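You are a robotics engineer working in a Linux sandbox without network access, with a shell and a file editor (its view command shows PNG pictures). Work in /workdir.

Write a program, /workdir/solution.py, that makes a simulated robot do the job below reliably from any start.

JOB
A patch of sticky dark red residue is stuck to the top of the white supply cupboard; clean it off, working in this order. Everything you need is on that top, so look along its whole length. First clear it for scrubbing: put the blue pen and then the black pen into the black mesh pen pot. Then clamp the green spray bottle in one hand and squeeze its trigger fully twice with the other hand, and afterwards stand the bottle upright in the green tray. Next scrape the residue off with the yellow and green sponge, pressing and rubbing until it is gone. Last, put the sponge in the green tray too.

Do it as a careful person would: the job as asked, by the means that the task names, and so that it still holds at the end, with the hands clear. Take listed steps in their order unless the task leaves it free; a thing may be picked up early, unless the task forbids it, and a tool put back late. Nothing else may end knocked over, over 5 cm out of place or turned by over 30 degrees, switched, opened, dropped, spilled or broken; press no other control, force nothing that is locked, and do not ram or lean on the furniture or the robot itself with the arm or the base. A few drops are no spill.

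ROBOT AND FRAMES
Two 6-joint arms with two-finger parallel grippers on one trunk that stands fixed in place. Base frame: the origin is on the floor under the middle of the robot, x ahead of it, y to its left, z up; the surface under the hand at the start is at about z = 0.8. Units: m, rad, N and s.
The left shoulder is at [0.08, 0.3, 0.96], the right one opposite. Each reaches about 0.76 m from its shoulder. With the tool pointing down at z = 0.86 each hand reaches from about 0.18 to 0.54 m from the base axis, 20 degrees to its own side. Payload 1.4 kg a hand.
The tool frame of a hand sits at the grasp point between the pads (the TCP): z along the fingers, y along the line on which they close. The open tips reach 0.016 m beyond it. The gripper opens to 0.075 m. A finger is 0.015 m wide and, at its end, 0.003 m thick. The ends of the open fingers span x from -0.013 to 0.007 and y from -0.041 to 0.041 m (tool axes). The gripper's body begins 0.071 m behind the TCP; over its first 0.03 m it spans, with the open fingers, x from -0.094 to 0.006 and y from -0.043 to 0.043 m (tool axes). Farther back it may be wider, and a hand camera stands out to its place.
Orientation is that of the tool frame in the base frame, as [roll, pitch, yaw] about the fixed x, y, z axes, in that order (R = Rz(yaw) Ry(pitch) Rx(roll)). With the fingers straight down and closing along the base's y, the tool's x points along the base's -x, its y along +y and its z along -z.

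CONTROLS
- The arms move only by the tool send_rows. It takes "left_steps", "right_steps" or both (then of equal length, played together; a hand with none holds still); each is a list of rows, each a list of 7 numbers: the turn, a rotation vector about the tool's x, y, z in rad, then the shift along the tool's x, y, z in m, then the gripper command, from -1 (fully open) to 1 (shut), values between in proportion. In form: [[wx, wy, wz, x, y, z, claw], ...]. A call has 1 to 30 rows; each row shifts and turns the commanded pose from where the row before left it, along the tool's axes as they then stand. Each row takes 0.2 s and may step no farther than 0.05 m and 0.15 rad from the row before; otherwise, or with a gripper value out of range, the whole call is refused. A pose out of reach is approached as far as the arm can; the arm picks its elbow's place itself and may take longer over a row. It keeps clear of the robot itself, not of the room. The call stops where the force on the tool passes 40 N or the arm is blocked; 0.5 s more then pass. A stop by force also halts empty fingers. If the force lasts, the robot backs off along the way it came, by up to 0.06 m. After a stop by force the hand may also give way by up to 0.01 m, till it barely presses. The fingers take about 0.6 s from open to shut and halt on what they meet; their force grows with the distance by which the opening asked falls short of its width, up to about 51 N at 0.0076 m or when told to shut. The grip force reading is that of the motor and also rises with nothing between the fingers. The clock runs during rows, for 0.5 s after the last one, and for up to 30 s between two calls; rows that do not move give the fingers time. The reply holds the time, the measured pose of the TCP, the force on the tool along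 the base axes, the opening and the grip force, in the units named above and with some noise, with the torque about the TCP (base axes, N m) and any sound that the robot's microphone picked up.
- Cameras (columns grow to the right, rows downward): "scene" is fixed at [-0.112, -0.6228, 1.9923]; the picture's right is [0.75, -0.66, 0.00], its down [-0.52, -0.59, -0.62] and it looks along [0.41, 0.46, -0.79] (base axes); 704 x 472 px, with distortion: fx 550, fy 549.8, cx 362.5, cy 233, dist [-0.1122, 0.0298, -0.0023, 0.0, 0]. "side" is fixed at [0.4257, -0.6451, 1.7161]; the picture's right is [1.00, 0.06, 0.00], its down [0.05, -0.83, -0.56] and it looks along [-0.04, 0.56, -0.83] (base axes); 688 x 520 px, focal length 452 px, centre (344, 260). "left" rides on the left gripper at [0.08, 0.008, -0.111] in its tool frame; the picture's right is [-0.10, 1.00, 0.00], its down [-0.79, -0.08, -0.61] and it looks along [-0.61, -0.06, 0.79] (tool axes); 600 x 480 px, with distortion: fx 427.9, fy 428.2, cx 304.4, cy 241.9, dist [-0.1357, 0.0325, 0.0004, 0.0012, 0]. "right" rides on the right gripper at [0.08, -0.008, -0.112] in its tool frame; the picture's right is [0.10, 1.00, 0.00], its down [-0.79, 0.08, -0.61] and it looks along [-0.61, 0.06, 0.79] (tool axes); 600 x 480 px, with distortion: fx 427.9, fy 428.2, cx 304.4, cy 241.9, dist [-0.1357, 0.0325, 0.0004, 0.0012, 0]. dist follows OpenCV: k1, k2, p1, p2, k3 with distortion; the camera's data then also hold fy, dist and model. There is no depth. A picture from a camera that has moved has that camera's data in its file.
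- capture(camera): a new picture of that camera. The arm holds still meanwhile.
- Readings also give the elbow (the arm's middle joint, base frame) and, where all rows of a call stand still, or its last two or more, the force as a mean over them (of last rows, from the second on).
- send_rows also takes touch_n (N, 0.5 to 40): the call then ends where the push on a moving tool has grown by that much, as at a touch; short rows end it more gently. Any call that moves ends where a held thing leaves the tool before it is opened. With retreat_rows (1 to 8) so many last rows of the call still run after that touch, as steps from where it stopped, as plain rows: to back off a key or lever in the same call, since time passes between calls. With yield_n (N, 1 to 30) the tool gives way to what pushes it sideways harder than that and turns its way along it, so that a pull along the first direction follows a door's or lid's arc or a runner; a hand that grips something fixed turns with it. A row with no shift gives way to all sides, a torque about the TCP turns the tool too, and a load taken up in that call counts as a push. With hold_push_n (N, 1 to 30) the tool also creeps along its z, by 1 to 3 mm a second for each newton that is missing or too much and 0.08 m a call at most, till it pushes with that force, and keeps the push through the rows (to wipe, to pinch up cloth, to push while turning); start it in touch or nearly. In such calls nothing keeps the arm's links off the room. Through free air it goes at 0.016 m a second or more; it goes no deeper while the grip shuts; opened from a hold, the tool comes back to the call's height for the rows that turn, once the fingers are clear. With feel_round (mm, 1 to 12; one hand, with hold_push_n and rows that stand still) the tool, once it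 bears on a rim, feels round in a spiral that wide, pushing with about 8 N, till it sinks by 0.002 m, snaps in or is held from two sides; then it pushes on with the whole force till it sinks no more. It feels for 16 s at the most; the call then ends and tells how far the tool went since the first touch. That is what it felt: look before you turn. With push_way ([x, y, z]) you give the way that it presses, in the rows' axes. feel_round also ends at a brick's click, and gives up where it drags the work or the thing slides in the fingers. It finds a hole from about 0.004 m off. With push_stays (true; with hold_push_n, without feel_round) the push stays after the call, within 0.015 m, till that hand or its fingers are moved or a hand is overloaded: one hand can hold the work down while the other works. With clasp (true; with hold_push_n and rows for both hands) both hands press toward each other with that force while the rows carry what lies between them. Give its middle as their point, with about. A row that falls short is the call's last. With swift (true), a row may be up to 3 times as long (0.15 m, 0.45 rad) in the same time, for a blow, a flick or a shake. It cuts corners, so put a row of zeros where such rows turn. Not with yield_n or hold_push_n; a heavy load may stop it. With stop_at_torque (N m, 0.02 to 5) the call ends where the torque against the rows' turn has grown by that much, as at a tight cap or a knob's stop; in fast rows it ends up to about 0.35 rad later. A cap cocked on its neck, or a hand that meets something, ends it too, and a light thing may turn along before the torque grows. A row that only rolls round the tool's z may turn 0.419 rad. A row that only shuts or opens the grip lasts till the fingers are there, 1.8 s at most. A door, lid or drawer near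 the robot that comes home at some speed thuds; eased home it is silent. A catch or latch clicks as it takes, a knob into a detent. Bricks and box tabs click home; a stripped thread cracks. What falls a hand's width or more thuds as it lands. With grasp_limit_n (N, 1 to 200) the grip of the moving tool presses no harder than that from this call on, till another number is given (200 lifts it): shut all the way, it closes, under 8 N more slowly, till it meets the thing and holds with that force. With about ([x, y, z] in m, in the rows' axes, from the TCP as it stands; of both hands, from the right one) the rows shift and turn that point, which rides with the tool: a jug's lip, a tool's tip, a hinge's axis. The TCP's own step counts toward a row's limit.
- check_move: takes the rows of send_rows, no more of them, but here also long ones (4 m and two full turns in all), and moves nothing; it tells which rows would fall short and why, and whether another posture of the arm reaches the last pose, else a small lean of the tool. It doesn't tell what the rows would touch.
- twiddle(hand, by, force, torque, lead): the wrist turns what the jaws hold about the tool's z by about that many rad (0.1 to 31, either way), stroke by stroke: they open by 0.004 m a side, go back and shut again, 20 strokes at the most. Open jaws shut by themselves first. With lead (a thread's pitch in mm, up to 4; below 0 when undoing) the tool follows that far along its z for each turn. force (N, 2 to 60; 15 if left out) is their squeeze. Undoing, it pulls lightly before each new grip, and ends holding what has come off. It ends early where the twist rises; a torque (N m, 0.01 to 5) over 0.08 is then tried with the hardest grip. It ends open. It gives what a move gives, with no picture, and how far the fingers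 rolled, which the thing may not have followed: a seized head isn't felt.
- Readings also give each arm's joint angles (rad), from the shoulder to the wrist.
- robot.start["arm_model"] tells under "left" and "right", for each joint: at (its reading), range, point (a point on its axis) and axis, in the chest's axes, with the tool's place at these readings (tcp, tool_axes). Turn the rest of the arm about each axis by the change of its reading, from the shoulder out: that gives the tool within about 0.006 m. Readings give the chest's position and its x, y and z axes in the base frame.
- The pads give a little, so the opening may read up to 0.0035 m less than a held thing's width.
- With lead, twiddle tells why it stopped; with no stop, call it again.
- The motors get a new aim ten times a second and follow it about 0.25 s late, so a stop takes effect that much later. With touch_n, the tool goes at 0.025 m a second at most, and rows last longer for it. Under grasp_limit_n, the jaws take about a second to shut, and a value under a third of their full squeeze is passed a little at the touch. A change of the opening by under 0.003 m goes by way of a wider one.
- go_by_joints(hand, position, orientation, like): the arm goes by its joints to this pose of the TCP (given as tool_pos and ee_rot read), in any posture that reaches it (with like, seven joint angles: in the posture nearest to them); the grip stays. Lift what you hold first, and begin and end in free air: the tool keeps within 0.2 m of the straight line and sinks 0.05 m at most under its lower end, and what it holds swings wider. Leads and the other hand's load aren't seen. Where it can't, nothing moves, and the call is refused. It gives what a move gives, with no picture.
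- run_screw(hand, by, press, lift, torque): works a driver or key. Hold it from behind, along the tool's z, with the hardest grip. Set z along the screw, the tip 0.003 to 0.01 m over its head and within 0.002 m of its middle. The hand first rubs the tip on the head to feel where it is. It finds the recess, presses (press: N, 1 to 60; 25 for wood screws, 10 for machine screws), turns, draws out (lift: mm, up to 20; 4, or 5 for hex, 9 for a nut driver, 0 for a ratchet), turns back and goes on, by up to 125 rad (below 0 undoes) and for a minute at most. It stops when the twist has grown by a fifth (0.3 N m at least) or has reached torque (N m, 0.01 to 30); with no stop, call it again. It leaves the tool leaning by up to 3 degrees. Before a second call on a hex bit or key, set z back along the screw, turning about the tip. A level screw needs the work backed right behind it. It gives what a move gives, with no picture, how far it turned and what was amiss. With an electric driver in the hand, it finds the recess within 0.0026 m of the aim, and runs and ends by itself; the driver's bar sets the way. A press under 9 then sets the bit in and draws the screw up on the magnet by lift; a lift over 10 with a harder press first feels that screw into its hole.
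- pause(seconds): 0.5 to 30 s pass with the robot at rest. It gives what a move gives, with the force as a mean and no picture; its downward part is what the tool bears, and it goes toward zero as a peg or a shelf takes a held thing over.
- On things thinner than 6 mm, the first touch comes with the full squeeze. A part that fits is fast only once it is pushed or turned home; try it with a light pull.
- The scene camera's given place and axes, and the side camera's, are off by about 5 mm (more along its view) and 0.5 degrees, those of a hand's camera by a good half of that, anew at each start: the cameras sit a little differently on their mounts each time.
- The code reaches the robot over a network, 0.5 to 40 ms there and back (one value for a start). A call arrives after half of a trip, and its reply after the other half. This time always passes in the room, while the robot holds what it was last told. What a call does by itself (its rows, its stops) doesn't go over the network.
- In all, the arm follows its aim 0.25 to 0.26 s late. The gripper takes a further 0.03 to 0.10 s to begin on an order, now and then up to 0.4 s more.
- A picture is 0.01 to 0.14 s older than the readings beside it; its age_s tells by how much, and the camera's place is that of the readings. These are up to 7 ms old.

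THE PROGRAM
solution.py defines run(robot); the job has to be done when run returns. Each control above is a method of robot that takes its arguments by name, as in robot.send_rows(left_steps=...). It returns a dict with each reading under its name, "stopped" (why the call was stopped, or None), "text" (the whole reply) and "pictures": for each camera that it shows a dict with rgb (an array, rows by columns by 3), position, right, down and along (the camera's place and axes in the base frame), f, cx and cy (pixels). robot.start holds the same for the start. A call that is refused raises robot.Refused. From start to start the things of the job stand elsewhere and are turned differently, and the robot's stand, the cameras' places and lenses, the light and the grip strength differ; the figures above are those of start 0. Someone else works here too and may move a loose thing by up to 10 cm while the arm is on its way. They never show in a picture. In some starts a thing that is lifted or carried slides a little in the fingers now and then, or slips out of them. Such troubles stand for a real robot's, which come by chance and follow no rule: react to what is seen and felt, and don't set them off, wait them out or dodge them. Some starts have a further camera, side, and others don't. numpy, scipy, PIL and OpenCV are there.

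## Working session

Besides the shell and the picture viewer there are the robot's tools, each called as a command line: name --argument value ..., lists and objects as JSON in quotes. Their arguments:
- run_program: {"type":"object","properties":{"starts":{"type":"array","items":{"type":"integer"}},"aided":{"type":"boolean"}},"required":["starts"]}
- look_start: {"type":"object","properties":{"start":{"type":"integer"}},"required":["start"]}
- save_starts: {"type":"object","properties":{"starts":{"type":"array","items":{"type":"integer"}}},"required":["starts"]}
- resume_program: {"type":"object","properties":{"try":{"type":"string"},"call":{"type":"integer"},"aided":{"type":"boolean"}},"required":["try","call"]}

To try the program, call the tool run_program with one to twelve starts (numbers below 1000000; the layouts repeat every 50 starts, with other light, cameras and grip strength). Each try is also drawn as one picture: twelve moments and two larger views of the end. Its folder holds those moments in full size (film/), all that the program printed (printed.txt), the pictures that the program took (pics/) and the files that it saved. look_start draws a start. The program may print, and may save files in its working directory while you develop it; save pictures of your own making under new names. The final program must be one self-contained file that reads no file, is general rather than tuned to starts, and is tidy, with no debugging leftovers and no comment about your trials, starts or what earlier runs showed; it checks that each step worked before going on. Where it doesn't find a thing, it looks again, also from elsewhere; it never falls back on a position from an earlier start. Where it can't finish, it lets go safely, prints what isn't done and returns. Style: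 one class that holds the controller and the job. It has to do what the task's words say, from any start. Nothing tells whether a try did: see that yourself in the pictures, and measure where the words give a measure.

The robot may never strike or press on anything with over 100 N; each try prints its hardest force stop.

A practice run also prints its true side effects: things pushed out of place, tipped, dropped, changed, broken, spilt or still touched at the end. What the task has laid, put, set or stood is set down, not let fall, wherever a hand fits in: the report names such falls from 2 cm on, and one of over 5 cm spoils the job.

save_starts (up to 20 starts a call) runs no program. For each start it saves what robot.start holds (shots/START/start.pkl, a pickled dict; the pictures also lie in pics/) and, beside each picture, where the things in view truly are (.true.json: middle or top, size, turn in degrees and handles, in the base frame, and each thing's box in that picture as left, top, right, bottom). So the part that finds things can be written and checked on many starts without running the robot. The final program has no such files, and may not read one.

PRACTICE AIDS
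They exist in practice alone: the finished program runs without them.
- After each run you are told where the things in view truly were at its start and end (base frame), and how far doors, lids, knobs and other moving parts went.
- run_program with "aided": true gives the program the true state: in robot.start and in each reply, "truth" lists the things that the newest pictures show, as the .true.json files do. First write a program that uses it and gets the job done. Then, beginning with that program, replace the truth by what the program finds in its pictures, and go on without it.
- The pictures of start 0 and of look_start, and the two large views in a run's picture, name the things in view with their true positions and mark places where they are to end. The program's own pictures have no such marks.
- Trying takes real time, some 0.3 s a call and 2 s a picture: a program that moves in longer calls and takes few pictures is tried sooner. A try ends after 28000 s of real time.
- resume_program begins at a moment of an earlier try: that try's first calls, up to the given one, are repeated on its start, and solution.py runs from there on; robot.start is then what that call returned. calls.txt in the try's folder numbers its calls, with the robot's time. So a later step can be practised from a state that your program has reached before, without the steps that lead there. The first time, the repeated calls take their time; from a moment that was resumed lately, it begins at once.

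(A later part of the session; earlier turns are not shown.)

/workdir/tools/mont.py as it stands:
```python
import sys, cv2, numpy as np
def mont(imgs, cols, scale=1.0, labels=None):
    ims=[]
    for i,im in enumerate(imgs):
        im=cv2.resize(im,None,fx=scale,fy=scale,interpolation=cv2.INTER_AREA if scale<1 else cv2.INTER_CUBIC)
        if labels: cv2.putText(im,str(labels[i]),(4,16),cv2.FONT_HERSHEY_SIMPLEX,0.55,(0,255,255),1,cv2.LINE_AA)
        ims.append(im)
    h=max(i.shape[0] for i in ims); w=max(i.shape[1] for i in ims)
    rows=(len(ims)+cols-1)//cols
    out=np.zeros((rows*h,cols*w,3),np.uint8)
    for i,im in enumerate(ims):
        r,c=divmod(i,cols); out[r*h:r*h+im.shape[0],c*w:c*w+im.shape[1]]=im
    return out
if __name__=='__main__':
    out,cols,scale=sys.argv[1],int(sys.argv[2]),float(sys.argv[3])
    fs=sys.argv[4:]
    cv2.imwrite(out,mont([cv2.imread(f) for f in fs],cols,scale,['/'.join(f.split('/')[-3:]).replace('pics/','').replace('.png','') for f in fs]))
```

View /workdir/view/a.png

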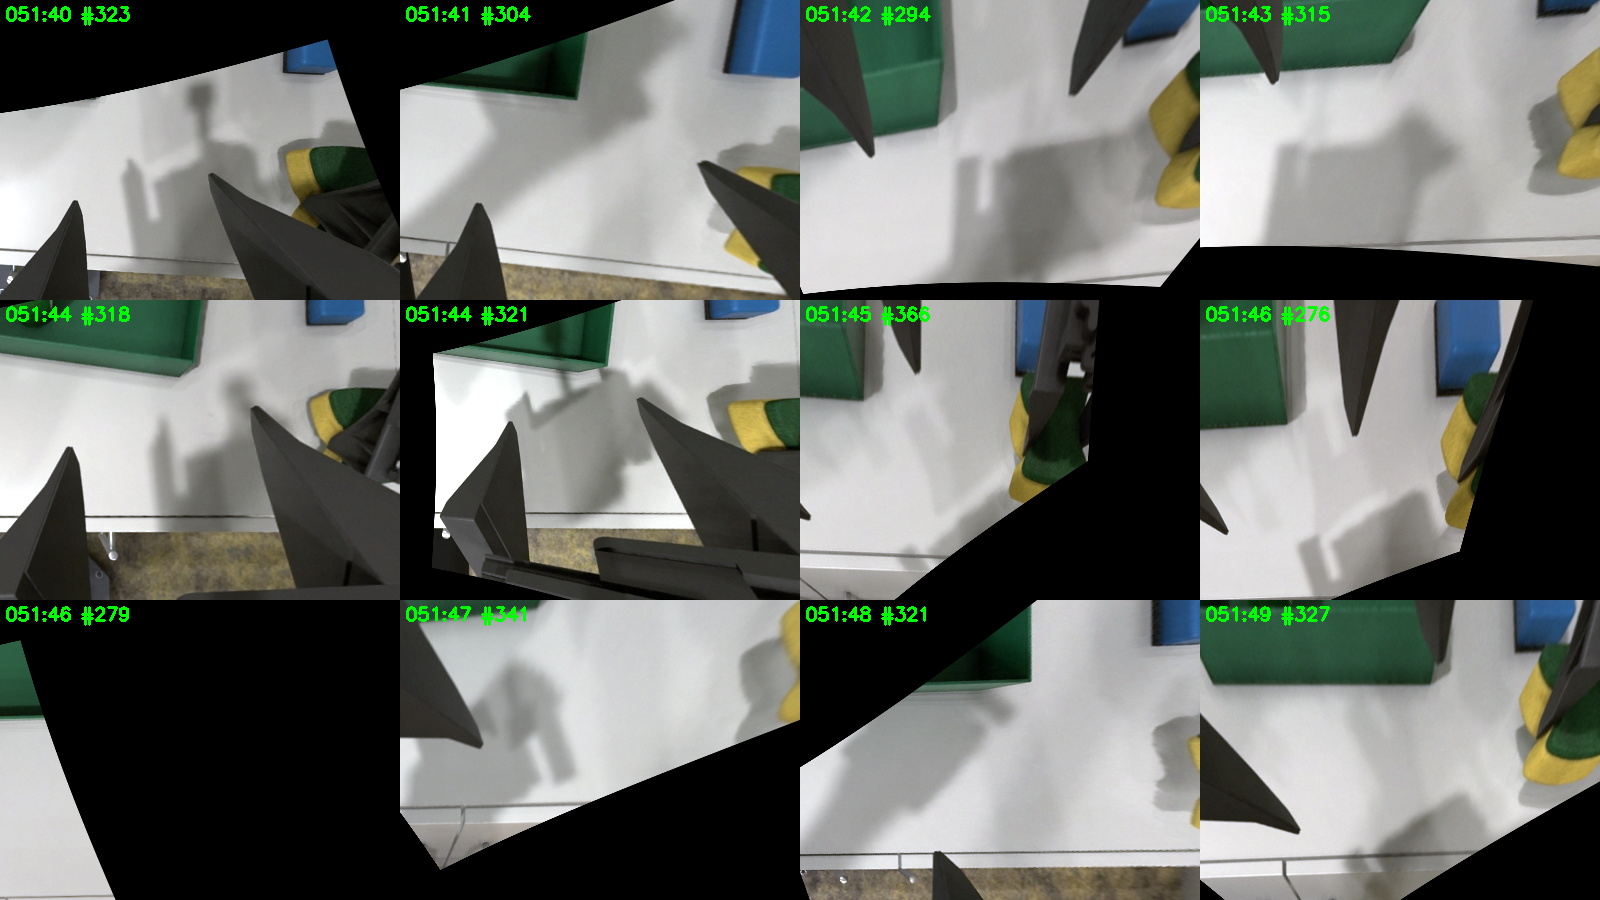

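```bash
cd /workdir; python3 tools/mont.py view/b.png 4 0.58 $(for s in {40..49}; do ls runs/051_start$s/film/11_*; done); python3 - <<'E'
import cv2,numpy as np,glob,sys
sys.path.insert(0,'tools');from mont import mont
ims=[]
for n in (318,321):
    im=cv2.imread(glob.glob('runs/051_start44/pics/%d_left.png'%n)[0]).astype('f');w=np.percentile(im[:250].reshape(-1,3),85,axis=0)
    ims.append(np.clip((im/w-.35)*340,0,255).astype('uint8')[:330,60:540])
cv2.imwrite('view/c.png',mont(ims,2,1.3))
print(' '.join(f.split('/')[-1][:-4] for f in sorted(glob.glob('runs/051_start46/pics/*.png'))[:50]))
E
```

```text
000_left 000_right 000_scene 000_side 009_scene 010_side 013_right 017_left 019_left 022_left 024_left 027_left 031_left 037_right 040_scene 041_side 046_left 052_left 055_left 059_left 061_left 062_scene 063_side 071_left 074_left 076_left 080_left 084_left 091_right 093_scene 094_side 098_left 105_left 107_left 112_right 115_right 117_right 120_right 128_right 140_right 143_left 145_left 148_left 156_right 157_scene 158_side 170_scene 171_side 177_right 178_scene
```

View /workdir/view/b.png

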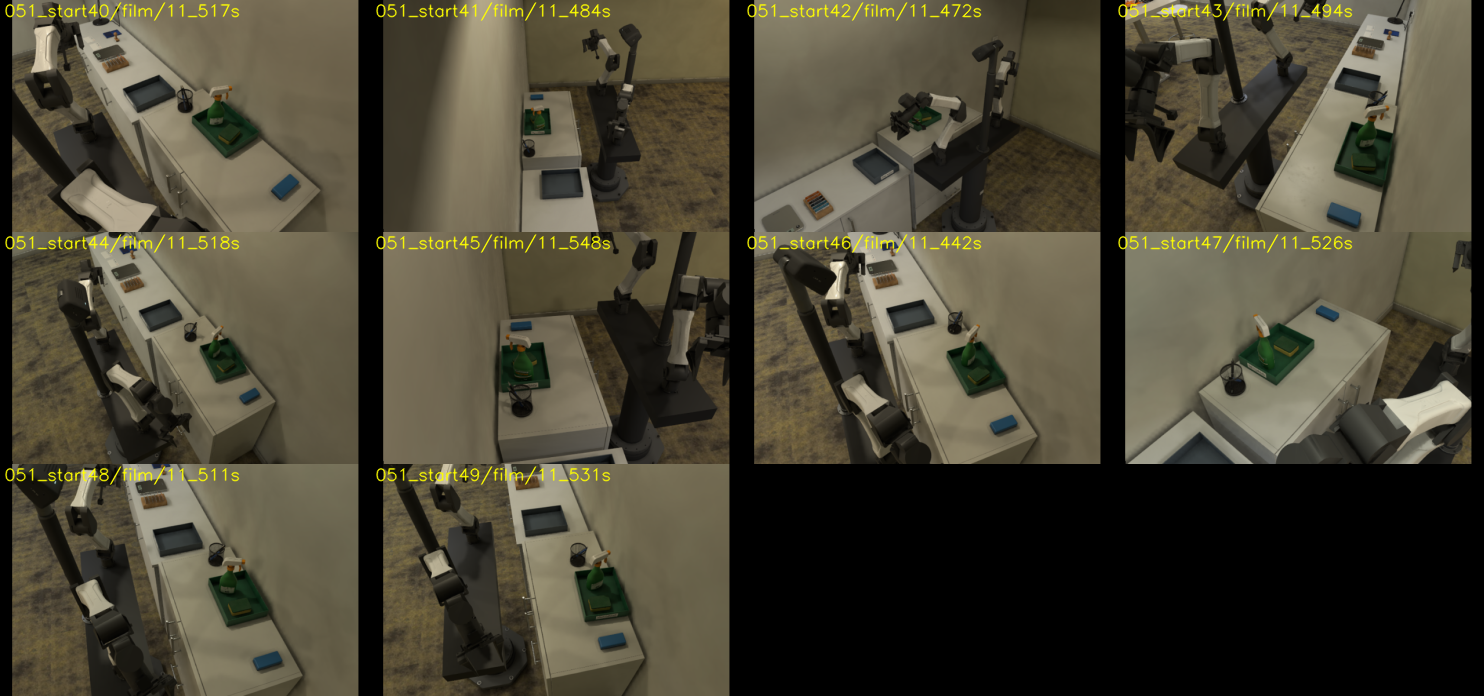

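View /workdir/view/c.png

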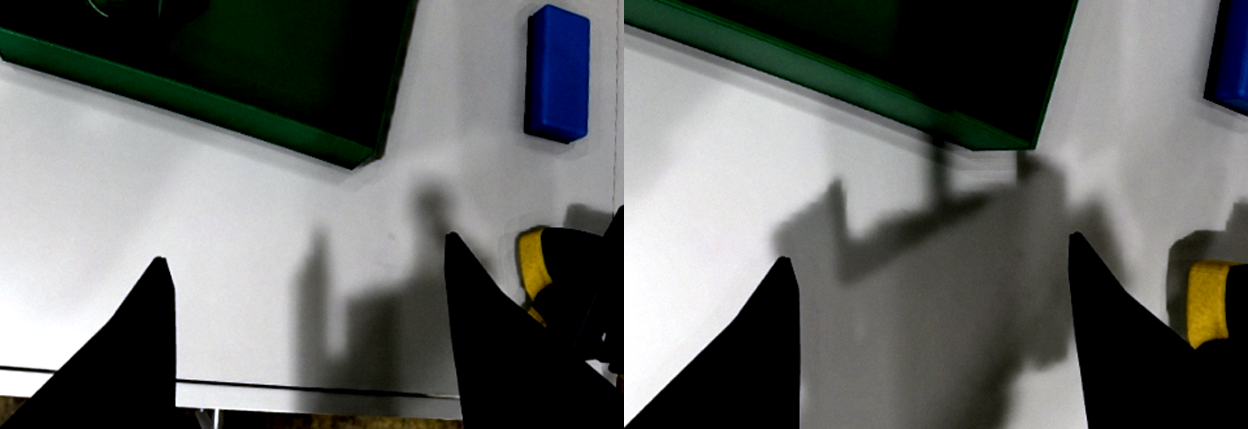

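```bash
cd /workdir; P=runs/051_start46/pics; python3 tools/mont.py view/b.png 3 0.6 $P/041_side.png $P/055_left.png $P/059_left.png $P/061_left.png $P/063_side.png $P/071_left.png; cmp solution.py runs/051_start40/solution.py && echo same; grep -nE '^(class|import|from) ' solution.py; grep -n 'print(' solution.py
```

```text
same
8:from contextlib import suppress
9:from itertools import chain
10:from types import SimpleNamespace
12:import cv2
13:import numpy as np
14:from scipy.spatial.transform import Rotation
439:class Cleaner:
1341:        print(f'the {name} was let go in the pot and lies nowhere else, but is not clearly seen there')
1596:        print(f'a trace of about {len(marks)} square millimetres did not come off')
1666:            print('setback:', trouble)
1690:        print('not done: ' + '; '.join(title for title, _ in steps) if steps else 'all done')
```

View /workdir/view/b.png

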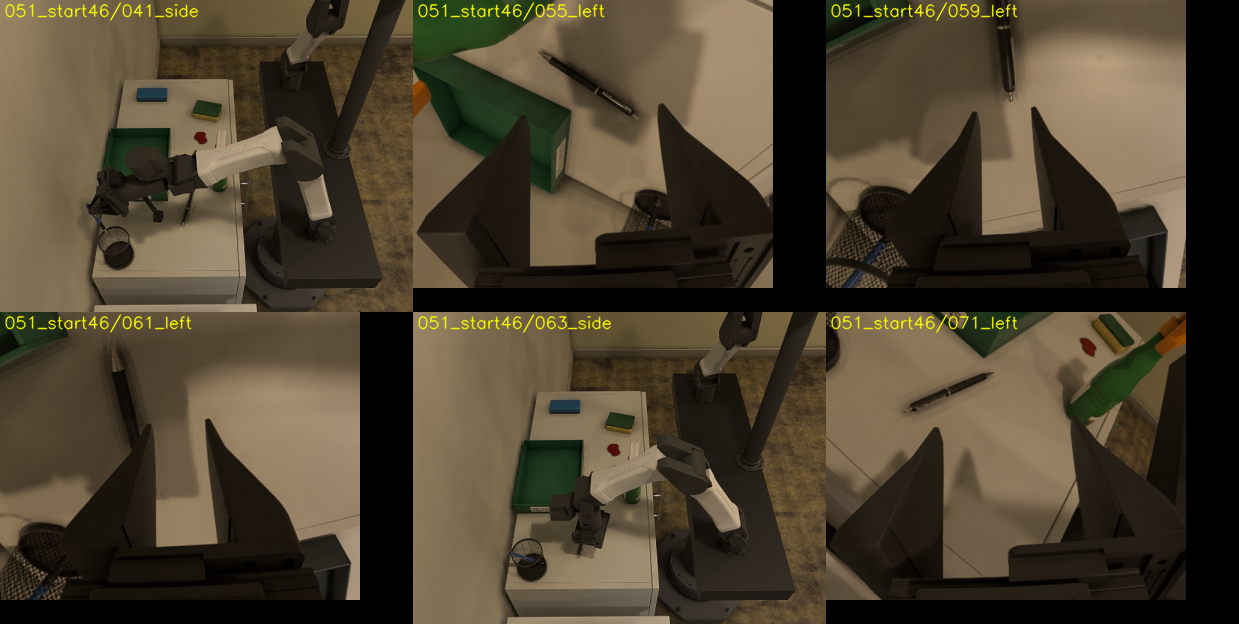

